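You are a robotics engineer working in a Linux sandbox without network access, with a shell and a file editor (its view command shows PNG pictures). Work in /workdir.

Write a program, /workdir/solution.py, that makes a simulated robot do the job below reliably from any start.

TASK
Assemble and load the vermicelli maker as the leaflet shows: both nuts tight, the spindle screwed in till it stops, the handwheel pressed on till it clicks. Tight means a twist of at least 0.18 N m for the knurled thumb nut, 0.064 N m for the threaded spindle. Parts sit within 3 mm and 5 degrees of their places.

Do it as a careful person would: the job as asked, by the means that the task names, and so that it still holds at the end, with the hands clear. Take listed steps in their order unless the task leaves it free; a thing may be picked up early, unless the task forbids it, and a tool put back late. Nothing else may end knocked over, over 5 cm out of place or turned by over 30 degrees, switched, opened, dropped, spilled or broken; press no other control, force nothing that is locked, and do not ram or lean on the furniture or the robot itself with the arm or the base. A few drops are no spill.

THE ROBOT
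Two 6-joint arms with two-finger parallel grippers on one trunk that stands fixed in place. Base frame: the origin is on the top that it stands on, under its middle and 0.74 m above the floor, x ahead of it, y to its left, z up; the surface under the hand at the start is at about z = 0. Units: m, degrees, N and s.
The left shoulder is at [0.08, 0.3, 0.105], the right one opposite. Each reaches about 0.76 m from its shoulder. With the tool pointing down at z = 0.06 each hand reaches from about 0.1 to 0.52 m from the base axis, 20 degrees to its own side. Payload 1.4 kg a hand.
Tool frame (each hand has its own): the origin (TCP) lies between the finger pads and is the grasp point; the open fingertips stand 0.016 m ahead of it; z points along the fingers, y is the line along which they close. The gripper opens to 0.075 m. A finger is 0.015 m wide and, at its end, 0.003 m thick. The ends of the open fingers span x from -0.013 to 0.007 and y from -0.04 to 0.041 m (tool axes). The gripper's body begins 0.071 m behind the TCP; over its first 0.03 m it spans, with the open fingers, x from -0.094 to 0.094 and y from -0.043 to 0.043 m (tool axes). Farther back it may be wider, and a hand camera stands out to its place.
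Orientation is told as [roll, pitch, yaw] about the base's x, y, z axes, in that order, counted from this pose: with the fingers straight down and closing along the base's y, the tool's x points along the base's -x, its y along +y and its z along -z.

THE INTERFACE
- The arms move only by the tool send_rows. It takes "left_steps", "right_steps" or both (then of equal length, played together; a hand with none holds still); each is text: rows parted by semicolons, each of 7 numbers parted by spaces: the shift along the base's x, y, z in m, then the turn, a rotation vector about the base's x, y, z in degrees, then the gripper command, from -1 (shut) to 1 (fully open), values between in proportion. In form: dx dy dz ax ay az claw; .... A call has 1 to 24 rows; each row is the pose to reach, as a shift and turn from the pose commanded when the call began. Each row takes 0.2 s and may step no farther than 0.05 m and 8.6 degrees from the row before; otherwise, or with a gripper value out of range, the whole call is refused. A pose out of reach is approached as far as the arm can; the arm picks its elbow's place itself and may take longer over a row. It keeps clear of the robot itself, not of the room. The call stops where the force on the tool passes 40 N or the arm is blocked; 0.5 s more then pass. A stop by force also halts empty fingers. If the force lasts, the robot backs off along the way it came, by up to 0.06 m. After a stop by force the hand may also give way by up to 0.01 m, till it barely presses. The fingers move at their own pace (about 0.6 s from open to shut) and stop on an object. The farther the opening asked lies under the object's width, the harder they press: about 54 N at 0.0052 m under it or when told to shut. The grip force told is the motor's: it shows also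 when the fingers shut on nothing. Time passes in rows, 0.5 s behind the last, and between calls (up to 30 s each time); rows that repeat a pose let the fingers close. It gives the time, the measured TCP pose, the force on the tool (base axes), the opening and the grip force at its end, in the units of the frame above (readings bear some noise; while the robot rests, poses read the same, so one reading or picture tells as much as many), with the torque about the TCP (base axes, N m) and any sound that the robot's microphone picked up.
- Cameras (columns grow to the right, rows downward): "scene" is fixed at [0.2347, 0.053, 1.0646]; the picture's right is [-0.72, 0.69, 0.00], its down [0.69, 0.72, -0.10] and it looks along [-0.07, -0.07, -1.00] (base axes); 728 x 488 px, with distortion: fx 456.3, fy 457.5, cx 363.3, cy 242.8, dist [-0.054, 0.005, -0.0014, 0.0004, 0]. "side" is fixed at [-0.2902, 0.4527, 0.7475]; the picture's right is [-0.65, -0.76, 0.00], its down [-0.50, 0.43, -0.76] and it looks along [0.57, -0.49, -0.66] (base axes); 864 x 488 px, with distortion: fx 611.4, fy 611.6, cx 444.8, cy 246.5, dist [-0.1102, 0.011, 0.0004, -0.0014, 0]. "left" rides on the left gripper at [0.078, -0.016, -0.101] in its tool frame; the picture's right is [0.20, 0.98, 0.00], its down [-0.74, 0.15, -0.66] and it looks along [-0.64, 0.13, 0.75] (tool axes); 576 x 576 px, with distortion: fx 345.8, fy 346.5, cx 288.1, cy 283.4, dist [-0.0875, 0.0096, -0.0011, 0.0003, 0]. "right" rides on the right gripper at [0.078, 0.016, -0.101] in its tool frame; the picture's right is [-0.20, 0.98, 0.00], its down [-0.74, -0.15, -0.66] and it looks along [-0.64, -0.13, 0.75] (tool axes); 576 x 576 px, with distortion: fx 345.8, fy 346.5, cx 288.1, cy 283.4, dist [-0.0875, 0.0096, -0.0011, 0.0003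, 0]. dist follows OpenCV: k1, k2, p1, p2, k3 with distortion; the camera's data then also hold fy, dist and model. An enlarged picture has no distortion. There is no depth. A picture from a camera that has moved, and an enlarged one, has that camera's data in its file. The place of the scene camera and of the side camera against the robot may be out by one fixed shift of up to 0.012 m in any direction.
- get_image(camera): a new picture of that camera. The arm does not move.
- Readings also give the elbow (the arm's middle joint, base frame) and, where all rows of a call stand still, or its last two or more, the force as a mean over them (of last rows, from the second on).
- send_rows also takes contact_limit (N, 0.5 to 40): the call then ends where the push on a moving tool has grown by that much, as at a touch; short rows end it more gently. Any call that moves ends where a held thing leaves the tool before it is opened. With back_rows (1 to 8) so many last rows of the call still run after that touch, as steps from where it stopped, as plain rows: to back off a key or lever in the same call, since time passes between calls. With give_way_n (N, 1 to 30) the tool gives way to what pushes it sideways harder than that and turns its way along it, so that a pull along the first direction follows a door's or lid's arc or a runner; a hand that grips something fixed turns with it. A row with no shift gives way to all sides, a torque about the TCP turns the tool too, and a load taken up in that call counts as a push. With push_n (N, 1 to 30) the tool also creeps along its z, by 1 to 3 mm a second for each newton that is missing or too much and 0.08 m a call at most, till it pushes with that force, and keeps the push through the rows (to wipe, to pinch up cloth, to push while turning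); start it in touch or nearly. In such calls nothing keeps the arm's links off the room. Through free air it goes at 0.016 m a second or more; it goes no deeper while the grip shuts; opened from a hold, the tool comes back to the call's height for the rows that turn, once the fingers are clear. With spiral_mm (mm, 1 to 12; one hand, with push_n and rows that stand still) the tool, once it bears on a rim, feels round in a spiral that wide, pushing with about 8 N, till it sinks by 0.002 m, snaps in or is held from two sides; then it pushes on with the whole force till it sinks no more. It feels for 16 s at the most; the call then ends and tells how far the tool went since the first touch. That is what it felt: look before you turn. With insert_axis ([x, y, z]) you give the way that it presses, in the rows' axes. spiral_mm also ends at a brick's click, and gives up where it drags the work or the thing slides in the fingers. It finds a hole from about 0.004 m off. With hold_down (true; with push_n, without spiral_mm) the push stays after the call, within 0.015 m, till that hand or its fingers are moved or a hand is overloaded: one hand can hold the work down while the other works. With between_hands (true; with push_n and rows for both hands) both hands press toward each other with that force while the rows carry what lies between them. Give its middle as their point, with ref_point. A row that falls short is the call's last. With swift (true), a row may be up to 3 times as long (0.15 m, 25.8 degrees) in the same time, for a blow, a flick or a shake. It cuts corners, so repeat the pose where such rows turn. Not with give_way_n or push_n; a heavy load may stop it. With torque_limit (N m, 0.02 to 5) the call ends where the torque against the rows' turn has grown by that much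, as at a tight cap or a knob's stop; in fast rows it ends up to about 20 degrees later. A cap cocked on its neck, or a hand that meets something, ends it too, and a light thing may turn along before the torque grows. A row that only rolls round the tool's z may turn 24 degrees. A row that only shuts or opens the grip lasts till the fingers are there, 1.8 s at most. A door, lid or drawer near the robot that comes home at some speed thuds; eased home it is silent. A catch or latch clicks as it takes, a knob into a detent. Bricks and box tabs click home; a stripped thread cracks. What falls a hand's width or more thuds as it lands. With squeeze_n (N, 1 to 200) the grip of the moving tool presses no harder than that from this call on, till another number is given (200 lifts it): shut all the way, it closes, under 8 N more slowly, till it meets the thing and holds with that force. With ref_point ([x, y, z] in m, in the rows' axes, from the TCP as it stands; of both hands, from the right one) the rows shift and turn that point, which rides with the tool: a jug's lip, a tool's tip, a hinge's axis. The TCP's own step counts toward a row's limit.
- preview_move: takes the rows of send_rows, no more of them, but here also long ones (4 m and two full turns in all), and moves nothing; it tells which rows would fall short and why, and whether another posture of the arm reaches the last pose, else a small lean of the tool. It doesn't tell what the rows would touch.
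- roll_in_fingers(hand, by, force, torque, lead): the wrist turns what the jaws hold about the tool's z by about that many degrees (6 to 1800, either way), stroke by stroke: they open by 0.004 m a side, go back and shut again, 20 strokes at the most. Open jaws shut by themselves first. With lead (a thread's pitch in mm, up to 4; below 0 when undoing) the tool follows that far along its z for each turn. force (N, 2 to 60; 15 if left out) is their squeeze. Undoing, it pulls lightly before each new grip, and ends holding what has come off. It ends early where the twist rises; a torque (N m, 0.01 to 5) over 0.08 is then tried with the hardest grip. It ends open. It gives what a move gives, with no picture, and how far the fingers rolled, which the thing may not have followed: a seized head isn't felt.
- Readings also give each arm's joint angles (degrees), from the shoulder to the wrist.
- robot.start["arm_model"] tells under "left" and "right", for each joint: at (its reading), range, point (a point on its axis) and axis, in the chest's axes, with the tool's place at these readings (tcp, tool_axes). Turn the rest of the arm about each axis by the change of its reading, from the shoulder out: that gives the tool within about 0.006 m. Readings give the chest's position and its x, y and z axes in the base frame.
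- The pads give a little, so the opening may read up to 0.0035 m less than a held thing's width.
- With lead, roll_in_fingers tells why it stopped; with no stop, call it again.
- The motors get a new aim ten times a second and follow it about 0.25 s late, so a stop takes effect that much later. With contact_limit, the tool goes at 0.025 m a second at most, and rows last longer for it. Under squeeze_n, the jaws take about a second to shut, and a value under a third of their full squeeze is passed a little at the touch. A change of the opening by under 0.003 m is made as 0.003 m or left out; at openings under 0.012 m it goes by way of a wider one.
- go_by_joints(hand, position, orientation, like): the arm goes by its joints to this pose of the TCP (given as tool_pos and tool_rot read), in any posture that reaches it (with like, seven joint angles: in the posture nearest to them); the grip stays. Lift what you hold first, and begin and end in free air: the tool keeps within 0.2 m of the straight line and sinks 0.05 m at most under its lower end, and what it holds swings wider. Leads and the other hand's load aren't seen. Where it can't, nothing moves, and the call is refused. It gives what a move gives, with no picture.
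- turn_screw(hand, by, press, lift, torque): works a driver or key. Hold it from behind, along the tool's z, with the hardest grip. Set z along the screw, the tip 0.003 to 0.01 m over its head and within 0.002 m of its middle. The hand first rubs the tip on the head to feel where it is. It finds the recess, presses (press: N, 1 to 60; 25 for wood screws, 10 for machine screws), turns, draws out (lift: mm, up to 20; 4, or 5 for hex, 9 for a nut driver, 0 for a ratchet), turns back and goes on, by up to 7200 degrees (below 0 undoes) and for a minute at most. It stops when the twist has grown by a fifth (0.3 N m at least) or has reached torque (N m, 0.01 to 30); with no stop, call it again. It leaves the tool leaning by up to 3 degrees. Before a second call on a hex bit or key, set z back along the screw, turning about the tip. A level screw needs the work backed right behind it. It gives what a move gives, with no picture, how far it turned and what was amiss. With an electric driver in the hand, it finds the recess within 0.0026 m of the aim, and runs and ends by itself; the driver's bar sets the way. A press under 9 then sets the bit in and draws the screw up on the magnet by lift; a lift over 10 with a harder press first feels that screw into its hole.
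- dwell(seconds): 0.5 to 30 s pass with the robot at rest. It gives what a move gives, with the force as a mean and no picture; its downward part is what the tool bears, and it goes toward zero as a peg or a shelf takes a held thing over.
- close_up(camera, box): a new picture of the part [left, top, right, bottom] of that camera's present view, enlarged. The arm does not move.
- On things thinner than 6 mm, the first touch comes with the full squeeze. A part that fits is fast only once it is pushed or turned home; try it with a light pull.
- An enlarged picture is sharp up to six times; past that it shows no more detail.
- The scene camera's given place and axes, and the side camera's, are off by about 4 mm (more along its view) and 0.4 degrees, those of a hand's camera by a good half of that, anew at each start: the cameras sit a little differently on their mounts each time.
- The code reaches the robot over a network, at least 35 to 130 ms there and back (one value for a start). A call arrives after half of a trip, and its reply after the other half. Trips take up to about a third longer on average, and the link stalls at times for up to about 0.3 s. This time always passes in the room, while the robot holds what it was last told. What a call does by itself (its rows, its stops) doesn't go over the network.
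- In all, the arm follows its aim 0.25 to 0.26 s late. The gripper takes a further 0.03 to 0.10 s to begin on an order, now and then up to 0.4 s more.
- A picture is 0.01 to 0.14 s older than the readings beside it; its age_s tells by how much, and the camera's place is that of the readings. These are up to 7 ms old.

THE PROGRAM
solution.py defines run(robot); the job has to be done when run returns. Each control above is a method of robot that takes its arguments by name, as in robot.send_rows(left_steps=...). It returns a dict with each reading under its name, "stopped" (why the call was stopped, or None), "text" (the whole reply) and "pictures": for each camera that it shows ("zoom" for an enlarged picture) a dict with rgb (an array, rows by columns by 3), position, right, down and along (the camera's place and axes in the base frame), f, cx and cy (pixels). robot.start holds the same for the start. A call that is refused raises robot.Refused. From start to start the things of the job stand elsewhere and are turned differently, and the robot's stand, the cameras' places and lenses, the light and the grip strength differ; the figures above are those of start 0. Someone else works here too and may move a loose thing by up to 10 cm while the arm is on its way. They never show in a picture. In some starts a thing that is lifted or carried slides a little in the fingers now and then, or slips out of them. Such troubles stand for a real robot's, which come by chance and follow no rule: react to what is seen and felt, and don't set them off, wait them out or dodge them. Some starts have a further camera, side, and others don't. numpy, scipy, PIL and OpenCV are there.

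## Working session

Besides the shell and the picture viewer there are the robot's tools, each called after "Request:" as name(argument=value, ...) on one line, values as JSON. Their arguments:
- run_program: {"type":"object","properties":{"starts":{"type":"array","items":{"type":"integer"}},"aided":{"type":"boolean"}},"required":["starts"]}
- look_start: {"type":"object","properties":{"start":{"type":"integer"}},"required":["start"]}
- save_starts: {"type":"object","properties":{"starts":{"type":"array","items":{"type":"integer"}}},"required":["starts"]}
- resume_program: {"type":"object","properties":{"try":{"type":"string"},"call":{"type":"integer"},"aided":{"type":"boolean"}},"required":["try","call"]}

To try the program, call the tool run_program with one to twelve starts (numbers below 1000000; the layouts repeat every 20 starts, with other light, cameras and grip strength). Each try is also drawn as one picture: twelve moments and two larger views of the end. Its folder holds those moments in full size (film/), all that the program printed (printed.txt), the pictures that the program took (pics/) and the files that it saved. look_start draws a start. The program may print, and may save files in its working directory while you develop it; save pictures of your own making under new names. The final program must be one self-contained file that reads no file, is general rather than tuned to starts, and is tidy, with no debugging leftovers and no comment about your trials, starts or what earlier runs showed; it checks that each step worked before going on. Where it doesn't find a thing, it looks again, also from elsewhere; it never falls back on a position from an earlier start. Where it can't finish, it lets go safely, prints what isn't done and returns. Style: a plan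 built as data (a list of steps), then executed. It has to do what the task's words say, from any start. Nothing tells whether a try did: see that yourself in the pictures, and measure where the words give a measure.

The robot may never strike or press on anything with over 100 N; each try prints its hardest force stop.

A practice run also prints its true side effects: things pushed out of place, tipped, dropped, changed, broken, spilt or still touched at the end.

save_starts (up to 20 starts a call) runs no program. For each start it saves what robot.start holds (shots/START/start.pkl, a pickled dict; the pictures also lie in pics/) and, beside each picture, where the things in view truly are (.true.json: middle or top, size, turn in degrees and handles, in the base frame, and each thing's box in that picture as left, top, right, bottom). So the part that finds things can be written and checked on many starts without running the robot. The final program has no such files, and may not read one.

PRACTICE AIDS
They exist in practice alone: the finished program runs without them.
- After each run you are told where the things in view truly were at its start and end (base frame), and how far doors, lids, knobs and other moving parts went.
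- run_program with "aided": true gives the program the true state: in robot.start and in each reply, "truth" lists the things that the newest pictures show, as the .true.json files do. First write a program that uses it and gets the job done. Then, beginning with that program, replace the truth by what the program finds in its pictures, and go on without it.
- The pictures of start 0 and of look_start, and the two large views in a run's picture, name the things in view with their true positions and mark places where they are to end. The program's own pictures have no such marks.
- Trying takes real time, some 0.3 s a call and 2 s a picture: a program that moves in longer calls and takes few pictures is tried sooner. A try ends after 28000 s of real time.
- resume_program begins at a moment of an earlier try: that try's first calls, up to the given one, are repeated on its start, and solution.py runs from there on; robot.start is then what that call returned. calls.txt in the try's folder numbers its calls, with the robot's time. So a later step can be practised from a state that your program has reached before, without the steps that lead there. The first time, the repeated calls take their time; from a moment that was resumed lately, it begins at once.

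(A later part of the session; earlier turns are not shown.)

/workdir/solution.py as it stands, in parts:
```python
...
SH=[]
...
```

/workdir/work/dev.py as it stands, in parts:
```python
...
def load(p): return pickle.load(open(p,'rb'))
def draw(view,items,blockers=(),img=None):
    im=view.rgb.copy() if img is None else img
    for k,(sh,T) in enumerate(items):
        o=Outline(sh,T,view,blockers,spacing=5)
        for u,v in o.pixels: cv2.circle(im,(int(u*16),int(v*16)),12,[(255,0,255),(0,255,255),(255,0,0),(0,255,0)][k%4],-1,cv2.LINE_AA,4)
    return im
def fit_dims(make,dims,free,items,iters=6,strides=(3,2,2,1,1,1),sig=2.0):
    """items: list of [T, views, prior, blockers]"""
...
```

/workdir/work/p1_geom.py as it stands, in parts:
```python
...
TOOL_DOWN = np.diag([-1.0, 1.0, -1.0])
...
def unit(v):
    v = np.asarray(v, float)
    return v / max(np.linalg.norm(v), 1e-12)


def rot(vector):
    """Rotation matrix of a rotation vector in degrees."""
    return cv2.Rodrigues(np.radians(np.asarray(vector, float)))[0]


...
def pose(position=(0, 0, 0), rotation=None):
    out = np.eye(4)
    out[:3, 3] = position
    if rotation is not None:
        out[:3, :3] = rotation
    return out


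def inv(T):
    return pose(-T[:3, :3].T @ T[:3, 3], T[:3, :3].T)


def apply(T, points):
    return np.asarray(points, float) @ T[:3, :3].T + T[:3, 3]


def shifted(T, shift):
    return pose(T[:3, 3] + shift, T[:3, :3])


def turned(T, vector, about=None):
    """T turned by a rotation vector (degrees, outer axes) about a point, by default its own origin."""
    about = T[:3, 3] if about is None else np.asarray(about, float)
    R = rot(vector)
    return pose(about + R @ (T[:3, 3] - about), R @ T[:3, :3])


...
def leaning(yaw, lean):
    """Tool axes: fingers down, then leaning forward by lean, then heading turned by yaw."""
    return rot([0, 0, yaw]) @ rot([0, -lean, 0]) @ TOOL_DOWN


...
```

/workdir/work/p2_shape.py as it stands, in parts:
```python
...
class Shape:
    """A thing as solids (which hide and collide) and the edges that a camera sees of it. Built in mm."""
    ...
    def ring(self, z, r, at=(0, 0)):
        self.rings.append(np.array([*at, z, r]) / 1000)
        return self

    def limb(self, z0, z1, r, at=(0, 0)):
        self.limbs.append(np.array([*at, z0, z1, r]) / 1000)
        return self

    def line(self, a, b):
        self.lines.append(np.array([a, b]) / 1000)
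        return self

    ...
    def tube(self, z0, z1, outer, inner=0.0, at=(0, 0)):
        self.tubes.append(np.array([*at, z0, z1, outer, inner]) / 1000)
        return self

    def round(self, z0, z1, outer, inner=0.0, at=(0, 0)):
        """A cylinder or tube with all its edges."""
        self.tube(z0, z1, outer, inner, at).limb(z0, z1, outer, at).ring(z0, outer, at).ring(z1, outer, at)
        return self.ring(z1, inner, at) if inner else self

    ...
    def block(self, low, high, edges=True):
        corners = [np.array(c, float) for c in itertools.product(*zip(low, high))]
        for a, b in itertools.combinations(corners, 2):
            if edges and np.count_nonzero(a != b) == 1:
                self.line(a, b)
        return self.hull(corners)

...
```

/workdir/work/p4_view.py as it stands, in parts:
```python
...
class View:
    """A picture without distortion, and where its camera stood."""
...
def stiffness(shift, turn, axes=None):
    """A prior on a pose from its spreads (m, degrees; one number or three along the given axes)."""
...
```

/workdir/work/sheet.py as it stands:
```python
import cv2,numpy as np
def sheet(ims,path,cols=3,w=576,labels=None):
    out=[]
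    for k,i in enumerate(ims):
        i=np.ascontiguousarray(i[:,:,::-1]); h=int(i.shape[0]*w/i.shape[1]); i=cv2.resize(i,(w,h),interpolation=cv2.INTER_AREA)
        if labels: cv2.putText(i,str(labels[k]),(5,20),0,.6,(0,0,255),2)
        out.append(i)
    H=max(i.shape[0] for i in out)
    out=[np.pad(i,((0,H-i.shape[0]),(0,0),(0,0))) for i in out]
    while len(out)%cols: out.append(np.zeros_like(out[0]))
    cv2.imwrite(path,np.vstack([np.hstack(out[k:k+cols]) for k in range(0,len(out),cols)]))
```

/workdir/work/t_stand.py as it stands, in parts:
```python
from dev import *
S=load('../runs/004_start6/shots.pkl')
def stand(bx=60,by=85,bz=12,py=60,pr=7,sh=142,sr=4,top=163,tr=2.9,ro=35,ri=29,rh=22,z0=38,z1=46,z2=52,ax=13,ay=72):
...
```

View /workdir/work/a.png

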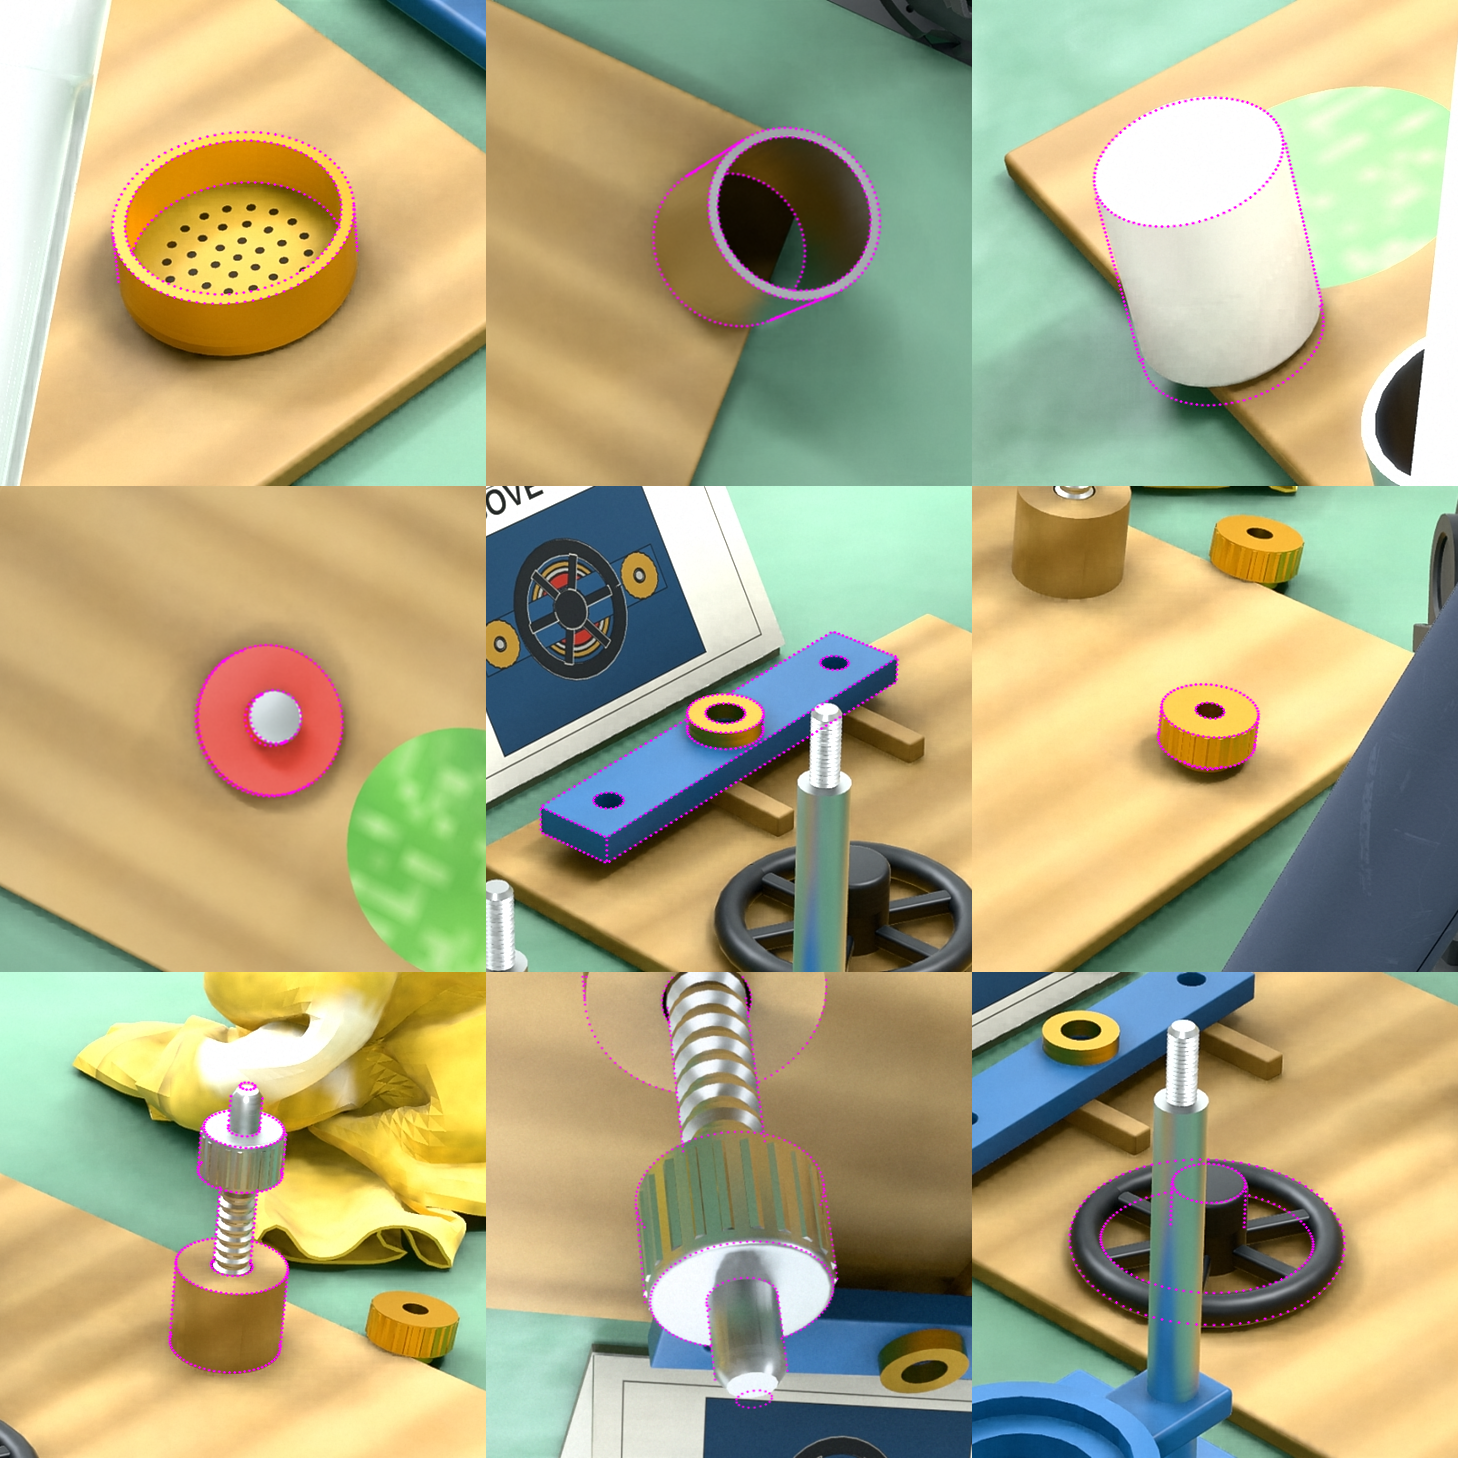

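```bash
cd /workdir/work
cat > p5_chain.py <<'EOF'


# ---------------------------------------------------------------- arm kinematics

class Chain:
    """The six joints of one arm (degrees), from the model that the robot tells at the start."""

    JOINTS = [0, 1, 3, 4, 5, 6]

    def __init__(self, start, side):
        model = start["arm_model"][side]
        chest = pose(start["chest position"], np.array(start["chest axes"], float).T)
        self.rest = np.array(model["at"], float)[self.JOINTS]
        self.low, self.high = np.array(model["range"], float)[self.JOINTS].T
        self.points = apply(chest, np.array(model["point"])[self.JOINTS])
        self.axes = np.array([chest[:3, :3] @ unit(model["axis"][j]) for j in self.JOINTS])
        self.tool = chest @ pose(model["tcp"], Rotation.from_matrix(np.array(model["tool_axes"]).T).as_matrix())
        self.base = self.points[0]

    def links(self, q):
        """The tool's pose, and each joint's point and axis."""
        R, t, points, axes = np.eye(3), np.zeros(3), [], []
        for point, axis, turn in zip(self.points, self.axes, q - self.rest):
            points.append(R @ point + t)
            axes.append(R @ axis)
            R = R @ rot(axis * turn)
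            t = points[-1] - R @ point
        return pose(t, R) @ self.tool, np.array(points), np.array(axes)

    def forward(self, q):
        return self.links(q)[0]

    def jacobian(self, q):
        """The tool's pose, and its shift (m) and turn (degrees) per degree of each joint."""
        T, points, axes = self.links(q)
        return T, np.r_[np.radians(np.cross(axes, T[:3, 3] - points)).T, axes.T]

    def solve(self, T, seed=None):
        """Joint angles for a tool pose, and how far (degrees) they stay from their ends; below zero if out of reach."""
        if seed is None:
            wrist = apply(T, [-0.044, 0, -0.17]) - self.base
            seed = np.array([np.degrees(np.arctan2(wrist[1], wrist[0])) * np.sign(self.axes[0][2]), 10, 90, 60, 90, 0])
        q = np.array(seed, float)
        scale = np.array([300.0] * 3 + [1.0] * 3)
        for _ in range(25):
            now, J = self.jacobian(q)
            miss = scale * difference(T, now)
            if np.abs(miss).max() < 0.003:
                return q, float(min((q - self.low).min(), (self.high - q).min(), q[2] - 25))
            J = scale[:, None] * J
            step = np.linalg.solve(J.T @ J + 1e-3 * np.eye(6), J.T @ miss)
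            q += step * min(1.0, 30 / np.abs(step).max())
        return q, -90.0


def difference(a, b):
    """Shift (m) and turn (degrees) that lead from pose b to pose a."""
    return np.r_[a[:3, 3] - b[:3, 3], np.degrees(cv2.Rodrigues(a[:3, :3] @ b[:3, :3].T)[0].ravel())]
EOF
cat > probe2.py <<'EOF'
import pickle,time,os
np.set_printoptions(precision=4,suppress=True,linewidth=170)
LOG=[];SH=[]
def strip(r): return {k:v for k,v in r.items() if k not in('pictures','truth','arm_model')}
class H:
    def __init__(s,robot,hand):
        s.r=robot; s.h=hand; s.last=robot.start; s.claw=1.; s.ch=Chain(robot.start,hand); s.cmd=s.T
    @property
    def T(s): return pose(s.last[s.h+'_tool_pos'],Rotation.from_euler('xyz',s.last[s.h+'_tool_rot'],degrees=True).as_matrix()@TOOL_DOWN)
    @property
    def q(s): return np.array(s.last[s.h+'_joint angles'])[Chain.JOINTS]
    def rows(s,Ts,tag='',**k):
        t=';'.join(' '.join(f'{v:.5f}' for v in [*difference(T,s.cmd),s.claw]) for T in Ts)
        s.last=s.r.send_rows(**{s.h+'_steps':t},**k); s.cmd=Ts[-1]
        LOG.append(dict(tag=tag,hand=s.h,cmd=s.cmd,T=s.T,q=s.q,r=strip(s.last)))
        if 'reach' in s.last['text'] or s.last['stopped']: print(tag,s.last['text'].split('right_elbow')[1])
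    def go(s,T,hold=1,tag='',**k):
        d=difference(T,s.cmd); n=max(1,int(np.ceil(max(np.linalg.norm(d[:3])/.03,np.linalg.norm(d[3:])/8))))
        Ts=[turned(shifted(s.cmd,d[:3]*i/n),d[3:]*i/n) for i in range(1,n+1)]+[T]*hold
        for i in range(0,len(Ts),24): s.rows(Ts[i:i+24],tag,**k)
    def gj(s,T):
        s.last=s.r.go_by_joints(hand=s.h,position=list(T[:3,3]),orientation=list(Rotation.from_matrix(T[:3,:3]@TOOL_DOWN).as_euler('xyz',degrees=True))); s.cmd=T
        print('gj',difference(s.T,T),s.last['text'].split('right_elbow')[1])
    def shot(s,tag,cam=None,box=None):
        cam=cam or s.h
        r=s.r.get_image(camera=cam) if box is None else s.r.close_up(camera=cam,box=box)
        SH.append(dict(tag=tag,cam=cam,pic=r['pictures'][cam if box is None else 'zoom'],T=s.T,q=s.q,cmd=s.cmd,hand=s.h,truth=r.get('truth'),r=strip(s.last)))
        return SH[-1]['pic']
def dump(robot): pickle.dump(dict(LOG=LOG,SH=SH,start={k:v for k,v in robot.start.items() if k!='pictures'}),open('log.pkl','wb'))
EOF
cat p1_geom.py p5_chain.py probe2.py - > ../solution.py <<'EOF'
def run(robot):
    S=[np.array(t['centre']) for t in robot.start['truth'] if 'stand' in t['name']][0]*[1,1,0]
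    R=H(robot,'right'); L=H(robot,'left')
    rng=np.random.default_rng(int(S[0]*1000))
    for A,sg in((R,-1),(L,1)):
        A.go(pose([.36,.3*sg,.2],leaning(0,25))); A.gj(pose([.2,.3*sg,.24],leaning(0,30)))
    for A,sg in((R,-1),(L,1)):
        n=0
        while n<14:
            yaw=-sg*rng.uniform(-25,100); lean=rng.uniform(8,30)
            T=pose(S+[0,0,rng.uniform(.195,.23)],leaning(yaw,lean)); T=shifted(T,rot([0,0,yaw])@[rng.uniform(-.09,-.03),rng.uniform(-.03,.03),0])
            d=difference(T,A.cmd)
            if min(A.ch.solve(turned(shifted(A.cmd,d[:3]*f),d[3:]*f))[1] for f in np.linspace(.1,1,10))<3: continue
            n+=1; A.go(T); A.shot('cal')
            if n%4==0:
                q=A.ch.solve(T)[0]
                A.go(A.ch.forward(q+[2,-2,2,-3,3,3])); A.go(T); A.shot('cal+')
                A.go(A.ch.forward(q-[2,-1,1,-2,3,3])); A.go(T); A.shot('cal-')
        if A is R:
            T=pose(S+[-.04,0,.23],leaning(30,35)); A.go(T); q=A.ch.solve(T)[0]
            for j,st in enumerate([.1,.1,.1,.2,.3,.3]):
                for k in list(range(1,9))+list(range(7,-9,-1))+list(range(-7,1)):
                    qq=q.copy(); qq[j]+=k*st; A.go(A.ch.forward(qq),hold=0,tag=f'j{j}')
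        A.go(pose([.2,.3*sg,.24],leaning(0,30)))
    dump(robot)
EOF
```

```text
(no output)
```

Request:
run_program(starts=[6,13,2], aided=true)

```text
start 6: the program ran to its end; ended at 243 s after 291 calls; force stops 0; side effects: none; picture: runs/005_start6/film.png
truly, at the start (base frame, m): brass noodle die middle [0.2, 0.122, 0.017], turned 10.0 degrees; press barrel middle [0.184, 0.263, 0.042], turned 37.0 degrees; roll of rice dough middle [0.308, 0.266, 0.037], turned 167.0 degrees; press piston middle [0.327, 0.156, 0.02], turned -119.0 degrees; press crossbar middle [0.379, -0.255, 0.024], turned 94.0 degrees; knurled thumb nut middle [0.176, -0.295, 0.016], turned -74.0 degrees; knurled thumb nut middle [0.231, -0.398, 0.009], turned 3.0 degrees; threaded spindle middle [0.27, -0.35, 0.055], turned -90.0 degrees; press handwheel middle [0.287, -0.214, 0.021], turned 4.0 degrees; pink napkin middle [0.333, 0.398, 0.019], its own corners [[0.314, 0.342, 0.001], [0.227, 0.374, 0.017], [0.283, 0.443, 0.001], [0.459, 0.348, 0.006]], 26% lying open; spindle board middle [0.275, -0.275, 0.019], turned -90.0 degrees; barrel board middle [0.275, 0.165, 0.004], turned -90.0 degrees; vermicelli maker leaflet middle [0.521, -0.126, 0.133], turned -89.0 degrees; yellow t-shirt middle [0.341, -0.517, 0.032], its own corners (two of the hem, then the upper outer ends) [[0.239, -0.544, 0.002], [0.328, -0.559, 0.001], [0.414, -0.589, 0.003], [0.303, -0.424, 0.001]], the middle of its top edge [0.437, -0.483, 0.009], 23% lying open; vermicelli maker stand middle [0.21, -0.055, 0.082], turned -90.0 degrees
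truly, at the end (base frame, m): brass noodle die middle [0.2, 0.122, 0.017], turned 10.0 degrees; press barrel middle [0.184, 0.263, 0.042], turned 37.0 degrees; roll of rice dough middle [0.308, 0.266, 0.037], turned 167.0 degrees; press piston middle [0.327, 0.156, 0.02], turned -119.0 degrees; press crossbar middle [0.379, -0.255, 0.024], turned 94.0 degrees; knurled thumb nut middle [0.176, -0.295, 0.016], turned -74.0 degrees; knurled thumb nut middle [0.231, -0.398, 0.009], turned 3.0 degrees; threaded spindle middle [0.27, -0.35, 0.055], turned -90.0 degrees; press handwheel middle [0.287, -0.214, 0.021], turned 4.0 degrees; spindle board middle [0.275, -0.275, 0.019], turned -90.0 degrees; pink napkin middle [0.333, 0.398, 0.019], its own corners [[0.314, 0.342, 0.001], [0.227, 0.374, 0.017], [0.283, 0.443, 0.001], [0.459, 0.348, 0.006]], 26% lying open; barrel board middle [0.275, 0.165, 0.004], turned -90.0 degrees; vermicelli maker stand middle [0.21, -0.055, 0.082], turned -90.0 degrees; yellow t-shirt middle [0.341, -0.517, 0.032], its own corners (two of the hem, then the upper outer ends) [[0.239, -0.544, 0.002], [0.328, -0.559, 0.001], [0.414, -0.589, 0.003], [0.303, -0.424, 0.001]], the middle of its top edge [0.437, -0.483, 0.009], 23% lying open; vermicelli maker leaflet middle [0.521, -0.126, 0.133], turned -89.0 degrees
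gj [ 0.0029 -0.0008  0.0025  0.1708 -0.7004 -0.1989] : [-0.0799, -0.298, 0.3149]
chest position: [-0.0001, -0.0, 0.1048]
chest axes: [[1.0, 0.0, 0.0], [0.0, 1.0, 0.0], [0.0, 0.0, 1.0]]
gj [ 0.0023  0.0001  0.0021 -0.0864 -0.5    -0.0504] : [-0.08, -0.299, 0.3149]
chest position: [-0.0001, -0.0, 0.1048]
chest axes: [[1.0, 0.0, 0.0], [0.0, 1.0, 0.0], [0.0, 0.0, 1.0]]

start 13: the program ran to its end; ended at 235 s after 291 calls; force stops 0; side effects: none; picture: runs/005_start13/film.png
truly, at the start (base frame, m): brass noodle die middle [0.285, 0.193, 0.017], turned -141.0 degrees; press barrel middle [0.371, 0.146, 0.042], turned 2.0 degrees; roll of rice dough middle [0.255, 0.313, 0.037], turned 87.0 degrees; press piston middle [0.468, 0.151, 0.02], turned -11.0 degrees; press crossbar middle [0.465, -0.225, 0.024], turned -90.0 degrees; knurled thumb nut middle [0.275, -0.187, 0.016], turned -128.0 degrees; knurled thumb nut middle [0.289, -0.246, 0.016], turned -60.0 degrees; threaded spindle middle [0.37, -0.3, 0.055], turned -90.0 degrees; press handwheel middle [0.383, -0.17, 0.021], turned -78.0 degrees; spindle board middle [0.375, -0.225, 0.019], turned -90.0 degrees; barrel board middle [0.375, 0.215, 0.004], turned -90.0 degrees; pink napkin middle [0.433, 0.448, 0.019], its own corners [[0.414, 0.392, 0.001], [0.327, 0.424, 0.017], [0.383, 0.493, 0.001], [0.559, 0.398, 0.006]], 26% lying open; yellow t-shirt middle [0.441, -0.467, 0.032], its own corners (two of the hem, then the upper outer ends) [[0.339, -0.494, 0.002], [0.428, -0.509, 0.001], [0.514, -0.539, 0.003], [0.403, -0.374, 0.001]], the middle of its top edge [0.537, -0.433, 0.009], 23% lying open; vermicelli maker stand middle [0.31, -0.005, 0.082], turned -90.0 degrees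; vermicelli maker leaflet middle [0.638, -0.005, 0.133], turned -90.0 degrees
truly, at the end (base frame, m): brass noodle die middle [0.285, 0.193, 0.017], turned -141.0 degrees; press barrel middle [0.371, 0.146, 0.042], turned 2.0 degrees; roll of rice dough middle [0.255, 0.313, 0.037], turned 87.0 degrees; press piston middle [0.468, 0.151, 0.02], turned -11.0 degrees; press crossbar middle [0.465, -0.225, 0.024], turned -90.0 degrees; knurled thumb nut middle [0.275, -0.187, 0.016], turned -128.0 degrees; knurled thumb nut middle [0.289, -0.246, 0.016], turned -60.0 degrees; threaded spindle middle [0.37, -0.3, 0.055], turned -90.0 degrees; press handwheel middle [0.383, -0.17, 0.021], turned -78.0 degrees; spindle board middle [0.375, -0.225, 0.019], turned -90.0 degrees; barrel board middle [0.375, 0.215, 0.004], turned -90.0 degrees; pink napkin middle [0.433, 0.448, 0.019], its own corners [[0.414, 0.392, 0.001], [0.327, 0.424, 0.017], [0.383, 0.493, 0.001], [0.559, 0.398, 0.006]], 26% lying open; yellow t-shirt middle [0.441, -0.467, 0.032], its own corners (two of the hem, then the upper outer ends) [[0.339, -0.494, 0.002], [0.428, -0.509, 0.001], [0.514, -0.539, 0.003], [0.403, -0.374, 0.001]], the middle of its top edge [0.537, -0.433, 0.009], 23% lying open; vermicelli maker stand middle [0.31, -0.005, 0.082], turned -90.0 degrees
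gj [ 0.0024  0.0009  0.0016  0.2584 -0.3009 -0.2493] : [-0.0789, -0.301, 0.3149]
chest position: [-0.0001, -0.0, 0.1048]
chest axes: [[1.0, 0.0, 0.0], [0.0, 1.0, 0.0], [0.0, 0.0, 1.0]]
gj [ 0.0019 -0.001   0.0015 -0.2595 -0.2    -0.1505] : [-0.0801, -0.301, 0.315]
chest position: [-0.0001, -0.0, 0.1048]
chest axes: [[1.0, 0.0001, 0.0], [-0.0001, 1.0, 0.0], [0.0, 0.0, 1.0]]

start 2: the program ran to its end; ended at 229 s after 291 calls; force stops 0; side effects: none; picture: runs/005_start2/film.png
truly, at the start (base frame, m): brass noodle die middle [0.28, 0.064, 0.017], turned -122.0 degrees; press barrel middle [0.262, 0.239, 0.039], turned 67.0 degrees; roll of rice dough middle [0.518, 0.301, 0.021], turned -6.0 degrees; press piston middle [0.354, 0.157, 0.02], turned 12.0 degrees; press crossbar middle [0.465, -0.325, 0.024], turned -90.0 degrees; knurled thumb nut middle [0.272, -0.232, 0.016], turned -9.0 degrees; knurled thumb nut middle [0.284, -0.447, 0.009], turned 25.0 degrees; threaded spindle middle [0.37, -0.4, 0.055], turned -90.0 degrees; press handwheel middle [0.36, -0.267, 0.021], turned -90.0 degrees; pink napkin middle [0.433, 0.349, 0.02], its own corners [[0.414, 0.292, 0.001], [0.327, 0.323, 0.017], [0.383, 0.393, 0.001], [0.561, 0.311, 0.004]], 26% lying open; spindle board middle [0.375, -0.325, 0.019], turned -90.0 degrees; barrel board middle [0.375, 0.115, 0.004], turned -90.0 degrees; vermicelli maker stand middle [0.31, -0.105, 0.082], turned -90.0 degrees; yellow t-shirt middle [0.441, -0.567, 0.032], its own corners (two of the hem, then the upper outer ends) [[0.339, -0.594, 0.002], [0.428, -0.609, 0.001], [0.514, -0.639, 0.003], [0.403, -0.474, 0.001]], the middle of its top edge [0.537, -0.533, 0.009], 23% lying open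; vermicelli maker leaflet middle [0.628, -0.048, 0.133], turned -88.0 degrees
truly, at the end (base frame, m): brass noodle die middle [0.28, 0.064, 0.017], turned -122.0 degrees; press barrel middle [0.262, 0.239, 0.039], turned 67.0 degrees; roll of rice dough middle [0.518, 0.301, 0.021], turned -6.0 degrees; press piston middle [0.354, 0.157, 0.02], turned 12.0 degrees; press crossbar middle [0.465, -0.325, 0.024], turned -90.0 degrees; knurled thumb nut middle [0.272, -0.232, 0.016], turned -9.0 degrees; knurled thumb nut middle [0.284, -0.447, 0.009], turned 25.0 degrees; threaded spindle middle [0.37, -0.4, 0.055], turned -90.0 degrees; press handwheel middle [0.36, -0.267, 0.021], turned -90.0 degrees; spindle board middle [0.375, -0.325, 0.019], turned -90.0 degrees; vermicelli maker stand middle [0.31, -0.105, 0.082], turned -90.0 degrees; pink napkin middle [0.433, 0.349, 0.02], its own corners [[0.414, 0.292, 0.001], [0.327, 0.323, 0.017], [0.383, 0.393, 0.001], [0.561, 0.311, 0.004]], 26% lying open; barrel board middle [0.375, 0.115, 0.004], turned -90.0 degrees; yellow t-shirt middle [0.441, -0.567, 0.032], its own corners (two of the hem, then the upper outer ends) [[0.339, -0.594, 0.002], [0.428, -0.609, 0.001], [0.514, -0.639, 0.003], [0.403, -0.474, 0.001]], the middle of its top edge [0.537, -0.533, 0.009], 23% lying open
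gj [ 0.0013  0.0009  0.0016  0.0856 -0.2004 -0.4498] : [-0.0799, -0.301, 0.3151]
chest position: [-0.0001, -0.0, 0.1051]
chest axes: [[1.0, -0.0001, 0.0], [0.0001, 1.0, 0.0], [0.0, 0.0, 1.0]]
gj [ 0.0015 -0.0004  0.0019 -0.1732 -0.2998 -0.2005] : [-0.0799, -0.301, 0.3151]
chest position: [-0.0001, -0.0, 0.1051]
chest axes: [[1.0, 0.0001, 0.0], [-0.0001, 1.0, 0.0], [0.0, 0.0, 1.0]]
```

```bash
cd /workdir/work; cat > t_cal.py <<'EOF'
from dev import *
def stand():
    s=Shape().block((-59.4,-84.4,0),(59.4,84.4,12.5))
    s.tube(40,50,35.9,20.8).tube(50,56,35.9,29).ring(56,35.9).ring(56,29).ring(50,29).ring(50,20.8).ring(40,20.8).ring(40,35.9)
    for k in (-1,1):
        at=(0,k*58)
        s.tube(12,141,7,at=at).limb(50,141,7,at).ring(141,7,at).tube(141,162,4,at=at).limb(141,162,4,at).ring(163,3,at)
        s.block((-13,min(k*33,k*72),40),(13,max(k*33,k*72),50),edges=False)
    return s
ST=stand(); out={}
import time
for st,S0 in((6,[.21,-.055,0]),(13,[.31,-.005,0]),(2,[.31,-.105,0])):
    D=load(f'../runs/005_start{st}/log.pkl'); T0=pose(S0); rows=[]
    for s in D['SH']:
        v=View(s['pic']); t=time.time()
        F=fit(ST,T0,[v],stiffness(.03,5),search=.035); F=fit(ST,F.T,[v],stiffness(.03,5),coarse=2)
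        true=T0@inv(F.T)@s['T']; e=difference(true,s['T']); Rm=s['T'][:3,:3]
        rows.append(dict(hand=s['hand'],q=s['q'],T=s['T'],true=true,score=F.score,n=F.count,tag=s['tag'],cmd=s['cmd'],info=F.information,FT=F.T,cam=v.T))
        if st==6: print(s['hand'][0],s['tag'].ljust(4),f'{F.score:.2f}',F.count,s['q'].round(0),(e[:3]*1e3).round(1),e[3:].round(2),(e[3:]@Rm).round(2),f'{time.time()-t:.2f}')
    out[st]=(rows,D['start'])
    if st==6 or st==2:
        for j in range(6):
            ch=Chain(D['start'],'right'); L=[l for l in D['LOG'] if l['tag']==f'j{j}']
            print(j,' '.join(f"{(l['q']-ch.solve(l['cmd'])[0])[j]:.1f}" for l in L))
pickle.dump(out,open('cal.pkl','wb'))
EOF
python3 t_cal.py
```

```text
r cal  0.79 280 [ 48. -15.  99.  75.  84. -15.] [-4.3  4.8 -0.1] [ 0.62 -0.89 -0.98] [ 0.86 -0.94  0.72] 0.09
r cal  0.80 314 [62. -8. 92. 80. 95. 16.] [-6.3  7.4 -0.3] [ 0.64 -0.81 -1.2 ] [ 0.48 -1.03  1.1 ] 0.06
r cal  0.85 251 [ 73.  -5.  86.  84. 114.  57.] [-5.9  7.2 -2.1] [ 1.25 -0.81 -0.57] [-0.64 -1.08  0.99] 0.07
r cal  0.79 271 [ 49.  -4.  91.  80.  77. -44.] [-5.7  5.4 -0.9] [ 0.44 -0.9  -0.61] [ 1.08 -0.37  0.29] 0.07
r cal+ 0.79 272 [ 49.  -4.  91.  80.  77. -43.] [-5.7  5.4 -0.9] [ 0.41 -0.89 -0.63] [ 1.07 -0.35  0.31] 0.06
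r cal- 0.79 269 [ 49.  -3.  90.  81.  77. -44.] [-4.6  4.7 -0.9] [ 0.39 -0.81 -0.88] [ 1.07 -0.34  0.57] 0.07
r cal  0.79 222 [ 45.  -8.  90.  78.  73. -37.] [-5.6  5.3 -0.3] [ 0.33 -0.83 -0.51] [ 0.94 -0.4   0.1 ] 0.06
r cal  0.76 290 [ 78. -16.  97.  79. 107.  39.] [-8.6  8.9 -0.5] [ 0.77 -0.51 -1.35] [ 0.3  -0.86  1.36] 0.07
r cal  0.79 240 [ 44. -10.  92.  82.  68. -52.] [-5.5  4.9 -0.1] [ 0.3  -0.88 -0.57] [ 1.07 -0.15  0.09] 0.06
r cal  0.83 259 [ 77.  -7.  90.  80. 115.  55.] [-6.1  7.1 -2.4] [ 1.17 -0.71 -0.54] [-0.51 -1.05  0.9 ] 0.06
r cal+ 0.82 258 [ 78.  -7.  90.  80. 115.  56.] [-7.7  8.  -2.1] [ 1.19 -0.77 -0.35] [-0.59 -1.11  0.74] 0.06
r cal- 0.83 260 [ 77.  -6.  88.  82. 114.  55.] [-6.2  7.4 -2.5] [ 1.11 -0.74 -0.59] [-0.43 -1.05  0.91] 0.06
r cal  0.77 256 [ 35. -13. 100.  79.  67. -59.] [-4.5  4.1  0.1] [ 0.27 -0.87 -0.59] [ 1.07 -0.16  0.12] 0.07
r cal  0.81 291 [ 68.  -4.  87.  84. 100.  37.] [-5.7  7.1 -2.2] [ 1.11 -0.69 -0.55] [-0.43 -1.16  0.7 ] 0.07
r cal  0.79 269 [ 72. -13. 100.  76. 111.  48.] [-6.   8.  -1.1] [ 0.8  -0.79 -1.16] [ 0.13 -1.03  1.23] 0.07
r cal  0.79 302 [ 66. -14.  98.  75. 101.  24.] [-7.7  8.2 -0.1] [ 0.6  -0.77 -0.88] [ 0.38 -0.97  0.81] 0.07
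r cal+ 0.80 295 [ 67. -15.  98.  74. 101.  24.] [-7.7  8.  -0.3] [ 0.78 -0.78 -0.87] [ 0.27 -1.09  0.84] 0.07
r cal- 0.80 297 [ 66. -14.  98.  75. 100.  24.] [-6.5  7.6 -0. ] [ 0.7  -0.79 -1.13] [ 0.43 -1.05  1.04] 0.07
r cal  0.80 255 [ 49. -14.  93.  84.  80. -32.] [-6.1  5.5 -0.1] [ 0.53 -0.95 -0.72] [ 1.05 -0.65  0.4 ] 0.07
r cal  0.80 272 [ 53.  -2.  87.  84.  82. -35.] [-5.1  5.2 -1.6] [ 0.57 -0.85 -0.94] [ 1.02 -0.6   0.72] 0.07
l cal  0.76 277 [ 62.  17.  68.  82.  86. -19.] [-2.1  0.7 -0.5] [ 0.58 -0.89  1.3 ] [-1.25  0.46 -1.02] 0.07
l cal  0.78 288 [67.  9. 75. 74. 88. -3.] [-3.2 -0.3 -2.1] [ 0.47 -0.77  1.01] [-1.19  0.18 -0.62] 0.07
l cal  0.77 296 [64. 15. 66. 81. 90.  0.] [-5.1 -1.4 -0.7] [ 0.47 -0.77  0.75] [-1.08  0.07 -0.45] 0.07
l cal  0.80 269 [ 75.   4.  82.  72. 110.  42.] [-3.5 -1.7 -1.8] [ 0.28 -0.95  1.08] [-1.15 -0.69 -0.61] 0.06
l cal+ 0.80 266 [ 76.   3.  84.  72. 111.  42.] [-5.5 -2.4 -1.8] [ 0.16 -1.14  0.96] [-1.08 -0.92 -0.49] 0.06
l cal- 0.80 269 [ 75.   4.  83.  72. 110.  42.] [-3.5 -2.1 -1.6] [ 0.36 -1.06  1.3 ] [-1.35 -0.74 -0.75] 0.06
l cal  0.79 239 [ 60.  -5.  89.  71.  75. -28.] [-4.   0.6 -1.1] [ 0.66 -0.61  0.91] [-0.95  0.68 -0.52] 0.07
l cal  0.81 266 [ 61.  14.  69.  79.  79. -30.] [-4.3  0.2 -1.2] [ 0.55 -0.65  0.93] [-0.91  0.58 -0.65] 0.07
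l cal  0.79 300 [ 81.   6.  77.  78. 107.  39.] [-5.6 -2.2 -1.4] [ 0.6  -1.22  1.43] [-1.72 -0.58 -0.76] 0.07
l cal  0.79 268 [64.  0. 86. 65. 88. -3.] [-4.4 -0.5 -1.6] [ 0.4  -0.75  0.88] [-1.16  0.1  -0.38] 0.07
l cal+ 0.79 266 [64. -1. 87. 64. 88. -4.] [-5.  -0.8 -1.4] [ 0.32 -0.91  0.94] [-1.3  -0.04 -0.36] 0.06
l cal- 0.79 266 [64.  0. 87. 65. 88. -4.] [-3.1 -0.1 -1.8] [ 0.42 -0.62  1.1 ] [-1.16  0.16 -0.62] 0.06
l cal  0.79 256 [ 60.   3.  86.  67.  79. -23.] [-4.3  0.1 -1.2] [ 0.62 -0.66  1.  ] [-1.07  0.57 -0.59] 0.07
l cal  0.80 299 [70.  0. 88. 65. 93.  7.] [-3.2 -0.4 -2. ] [ 0.34 -0.71  0.98] [-1.14 -0.03 -0.53] 0.07
l cal  0.78 242 [ 58.  -2.  86.  71.  76. -27.] [-3.9  0.8 -0.4] [ 0.65 -0.51  0.99] [-0.93  0.63 -0.63] 0.06
l cal  0.82 280 [ 76.  12.  75.  75. 108.  45.] [-3.1 -2.4 -2.4] [ 0.41 -1.18  1.47] [-1.46 -0.85 -0.93] 0.06
l cal+ 0.82 275 [ 76.  12.  75.  75. 109.  45.] [-4.8 -2.9 -2.3] [ 0.36 -1.19  1.22] [-1.32 -0.88 -0.71] 0.06
l cal- 0.82 281 [ 76.  12.  74.  76. 108.  45.] [-3.2 -2.2 -2.7] [ 0.46 -1.16  1.4 ] [-1.46 -0.79 -0.87] 0.07
l cal  0.78 273 [ 66.  -5.  89.  70.  85. -10.] [-4.7  0.5 -0.3] [ 0.48 -0.74  1.04] [-1.2   0.3  -0.57] 0.07
l cal  0.73 333 [72.  6. 77. 83. 97. 30.] [-4.7 -1.1  0. ] [ 0.31 -1.25  1.22] [-1.33 -0.76 -0.9 ] 0.07
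0 -0.4 -0.5 -0.4 -0.4 -0.3 -0.3 -0.2 -0.3 -0.2 -0.1 -0.1 -0.0 0.1 0.1 0.2 0.3 0.3 0.3 0.4 0.4 0.3 0.4 0.1 0.2 0.1 -0.0 -0.0 -0.1 -0.0 -0.2 -0.2 -0.3
1 -0.0 -0.1 -0.2 -0.3 -0.4 -0.4 -0.6 -0.4 -0.3 -0.2 -0.1 -0.0 0.1 0.2 0.3 0.4 0.4 0.5 0.3 0.3 0.4 0.5 0.6 0.4 0.3 0.2 0.2 0.1 -0.0 -0.1 -0.2 -0.3
2 -0.1 -0.2 -0.3 -0.4 -0.2 -0.3 -0.4 -0.5 -0.4 -0.3 -0.2 -0.1 0.0 0.1 0.2 0.3 0.2 0.3 0.4 0.5 0.6 0.7 0.8 0.4 0.3 0.2 0.1 0.0 -0.1 -0.2 -0.3 -0.3
3 -0.1 -0.3 -0.5 -0.6 -0.6 -0.8 -1.0 -0.3 -0.1 0.1 0.3 0.4 0.4 0.6 0.6 0.7 0.9 0.8 0.8 0.6 0.7 0.6 0.7 0.7 0.5 0.3 0.1 -0.1 -0.2 -0.4 -0.5 -0.7
4 -0.3 -0.2 -0.5 -0.8 -0.2 -0.5 -0.3 -0.6 -0.3 0.1 0.1 0.3 0.7 0.7 0.4 0.5 0.3 0.6 0.7 0.5 0.6 0.4 0.7 0.6 0.3 -0.0 -0.3 0.1 -0.3 -0.3 -0.3 -0.6
5 -0.2 -0.5 -0.3 -0.5 -0.4 -0.2 -0.5 -0.3 0.0 0.1 0.4 0.1 0.3 0.1 0.4 0.2 0.2 0.4 0.4 0.4 0.4 0.4 0.5 0.5 0.0 -0.3 -0.2 -0.3 -0.7 -0.3 -0.6 -0.1
0 0.3 0.1 0.1 0.0 0.1 0.0 -0.1 -0.1 -0.1 0.0 0.1 0.1 0.1 0.2 0.4 0.4 0.2 0.3 0.4 0.4 0.2 0.4 0.2 0.1 0.0 -0.1 -0.2 -0.2 -0.3 -0.2 -0.3 -0.2
1 0.2 -0.0 -0.1 -0.2 -0.2 -0.1 -0.2 -0.3 -0.2 -0.1 -0.0 -0.0 0.1 0.3 0.3 0.4 0.5 0.6 0.7 0.6 0.7 0.8 0.3 0.3 0.2 0.1 -0.0 -0.1 -0.1 -0.2 -0.3 -0.4
2 -0.2 -0.4 -0.5 -0.5 -0.6 -0.5 -0.6 -0.4 -0.3 -0.2 -0.1 0.0 0.1 0.2 0.3 0.4 0.3 0.4 0.5 0.3 0.4 0.4 0.2 0.3 0.1 0.0 -0.1 -0.1 -0.2 -0.3 -0.4 -0.5
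3 0.0 -0.2 -0.4 -0.1 -0.3 -0.5 -0.2 -0.4 -0.2 0.0 0.2 0.4 0.1 0.3 0.5 0.5 0.7 0.6 0.6 0.5 0.4 0.6 0.5 0.5 0.2 0.0 -0.2 -0.4 -0.6 -0.8 -0.4 -0.6
4 0.0 -0.3 -0.4 -0.5 -0.8 -0.4 -0.7 -0.8 -0.4 -0.2 0.2 0.2 0.5 0.5 0.8 0.2 0.5 0.5 0.6 0.6 0.7 0.4 0.4 0.5 0.2 -0.2 -0.2 -0.2 -0.5 -0.6 -0.7 -0.6
5 -0.3 -0.2 -0.5 -0.4 -0.3 -0.6 -0.5 -0.4 -0.1 0.1 0.4 0.3 0.6 0.6 0.6 0.7 0.5 0.3 0.4 0.4 0.5 0.4 0.3 0.4 0.1 -0.1 -0.2 -0.5 -0.4 -0.5 -0.8 -0.5
```

```bash
cd /workdir/work; cat > t_grip.py <<'EOF'
from dev import *
S=load('../runs/004_start6/shots.pkl')
v=View(S[26]['pic']); im=(255*(v.rgb[190:,:]/255.)**.55).astype(np.uint8); im=cv2.resize(im,None,fx=2.5,fy=2.5,interpolation=cv2.INTER_CUBIC)
for u in range(0,576,50): cv2.line(im,(int(u*2.5),0),(int(u*2.5),12),(255,0,0),2); cv2.putText(im,str(u),(int(u*2.5),28),0,.5,(255,0,0),1)
for w in range(200,576,50): cv2.line(im,(0,int((w-190)*2.5)),(12,int((w-190)*2.5)),(255,0,0),2); cv2.putText(im,str(w),(14,int((w-190)*2.5)),0,.5,(255,0,0),1)
cv2.imwrite('a.png',im[:,:,::-1])
EOF
python3 t_grip.py
```

```text
(no output)
```

View /workdir/work/a.png

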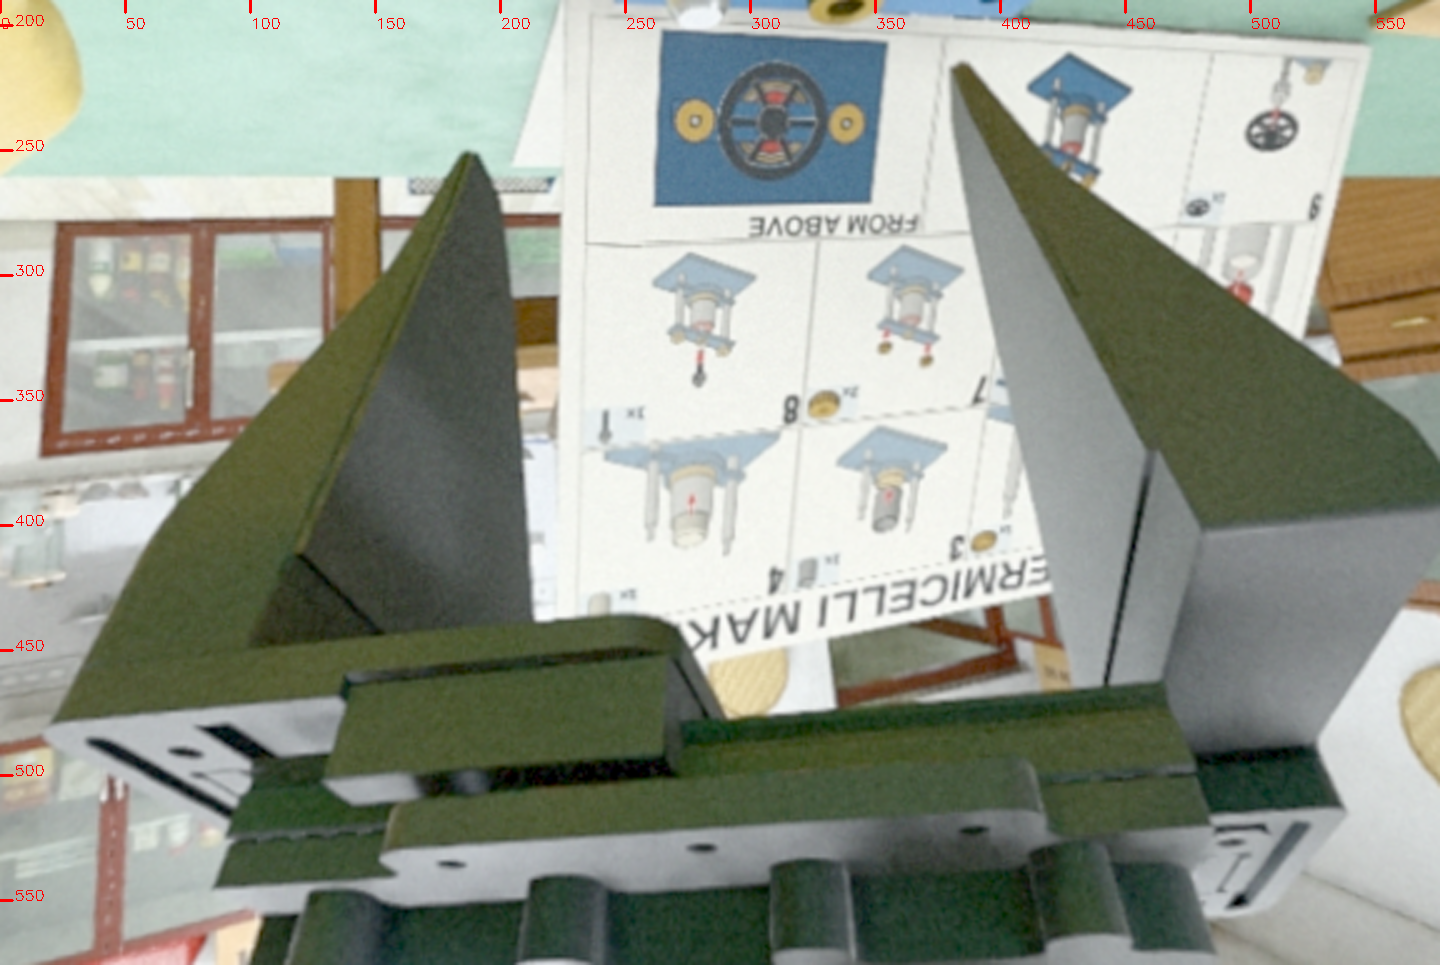

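```bash
cd /workdir/work; cat > t_grip2.py <<'EOF'
from dev import *
S=load('../runs/004_start6/shots.pkl'); s=S[26]
T=pose(s['read']['right_tool_pos'],Rotation.from_euler('xyz',s['read']['right_tool_rot'],degrees=True).as_matrix()@TOOL_DOWN)
v=View(s['pic']); v.T=inv(T)@v.T; print(v.T)
def ray(p): return v.T[:3,:3]@np.append((np.array([p[0]/2.5,p[1]/2.5+190])-v.centre)/v.f,1)
def ony(p,y): r=ray(p); return (v.eye+r*(y-v.eye[1])/r[1])*1e3
def sym(a,b):
    ra,rb=ray(a),ray(b)*[1,-1,1]; ea,eb=v.eye,v.eye*[1,-1,1]
    t=np.linalg.lstsq(np.c_[ra,-rb],eb-ea,rcond=None)[0]; return (ea+ra*t[0])*1e3,(eb+rb*t[1])*1e3
print('tip',sym((470,153),(960,65)),'corner',sym((300,555),(1150,450)),'knee',sym((165,525),(1410,425)))
for p in [(470,153),(490,178),(505,230),(535,620),(300,555),(380,630),(250,640)]: print('L',p,ony(p,-.0375))
for p in [(955,68),(953,120),(1070,685),(1150,450),(1108,680),(1200,528),(1165,680)]: print('R',p,ony(p,.0375))
EOF
python3 t_grip2.py
cat p1_geom.py p5_chain.py probe2.py - > ../solution.py <<'EOF'
def run(robot):
    S=[np.array(t['centre']) for t in robot.start['truth'] if 'stand' in t['name']][0]*[1,1,0]
    R=H(robot,'right'); L=H(robot,'left')
    rng=np.random.default_rng(1)
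    for A,sg in((R,-1),(L,1)):
        A.go(pose([.36,.3*sg,.2],leaning(0,25))); A.gj(pose([.2,.3*sg,.24],leaning(0,30)))
    R.go(pose([.2,-.2,.2],leaning(0,20))); R.go(pose([.17,-.1,.15],leaning(0,0)))
    L.go(pose([.2,.12,.25],leaning(-90,40))); L.go(pose([.2,.1,.2],leaning(-90,48))); L.shot('prof'); R.shot('r')
    R.go(pose([.17,-.1,.15],leaning(90,0))); L.shot('prof'); R.shot('r')
    R.claw=-1; R.go(R.cmd,hold=4); L.shot('prof'); R.shot('r'); R.claw=1
    L.go(pose([.2,.3,.24],leaning(0,30)))
    T0=pose([.27,-.08,.24],leaning(30,35)); R.go(T0)
    W=np.array([.4,.5,.5,.7,.6,.5])
    def dither(q,amp,n,rep):
        Ts=[]
        for k in range(n): Ts+=[R.ch.forward(q+W*amp*(1-k/n)*(-1)**k)]*rep
        R.rows(Ts+[R.ch.forward(q)],'d')
    for name,amp,n,rep in [('none',0,1,1),('a',2,10,1),('b',3,20,1),('c',2,10,2),('d',1.5,20,1),('e',4,22,1)]:
        E=[]
        for k in range(10):
            T=shifted(T0,rng.uniform(-.01,.01,3)); R.go(T,hold=0); dither(R.ch.solve(T)[0],amp,n,rep); E.append(difference(R.T,T))
        E=np.array(E); print(name,'mean',(E.mean(0)*[1e3,1e3,1e3,1,1,1]).round(2),'sd',(E.std(0)*[1e3,1e3,1e3,1,1,1]).round(2))
    for name,amp,n in [('ramp',2,4),('ramp slow',2,10)]:
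        E=[]
        for k in range(10):
            T=shifted(T0,rng.uniform(-.01,.01,3)); q=R.ch.solve(T)[0]; sg=np.array([1,1,1,1,1,1])
            R.rows([R.ch.forward(q-sg*W*amp*2)]*2+[R.ch.forward(q-sg*W*amp*2*(1-i/n)) for i in range(1,n+1)]); E.append(difference(R.T,T))
        E=np.array(E); print(name,'mean',(E.mean(0)*[1e3,1e3,1e3,1,1,1]).round(2),'sd',(E.std(0)*[1e3,1e3,1e3,1,1,1]).round(2))
    dump(robot)
EOF
```

```text
[[-0.2014 -0.7382 -0.6438  0.0788]
 [ 0.9795 -0.1524 -0.1318  0.0161]
 [-0.0008 -0.6572  0.7538 -0.1007]
 [ 0.      0.      0.      1.    ]]
tip (array([ 10.5745, -36.817 ,   6.8429]), array([ 10.8437, -36.8202,   7.012 ])) corner (array([ 10.374 , -39.2872, -58.2175]), array([ 10.7658, -39.3035, -57.6083])) knee (array([  1.863 , -65.7118, -47.0474]), array([ -0.2646, -66.3802, -51.1153]))
L (470, 153) [  9.6946 -37.5      8.2309]
L (490, 178) [  2.7609 -37.5     10.7616]
L (505, 230) [ -5.6716 -37.5      7.4374]
L (535, 620) [-42.989  -37.5    -40.5148]
L (300, 555) [ 12.5804 -37.5    -59.5884]
L (380, 630) [ -3.6931 -37.5    -59.3785]
L (250, 640) [ 14.5825 -37.5    -68.2896]
R (955, 68) [ 5.7742 37.5    14.4652]
R (953, 120) [-5.9025 37.5    17.5619]
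R (1070, 685) [-49.7817  37.5    -53.2393]
R (1150, 450) [ 16.05    37.5    -60.9578]
R (1108, 680) [-25.5377  37.5    -61.9984]
R (1200, 528) [ 18.8715  37.5    -69.2241]
R (1165, 680) [ -3.5558  37.5    -70.52  ]
```

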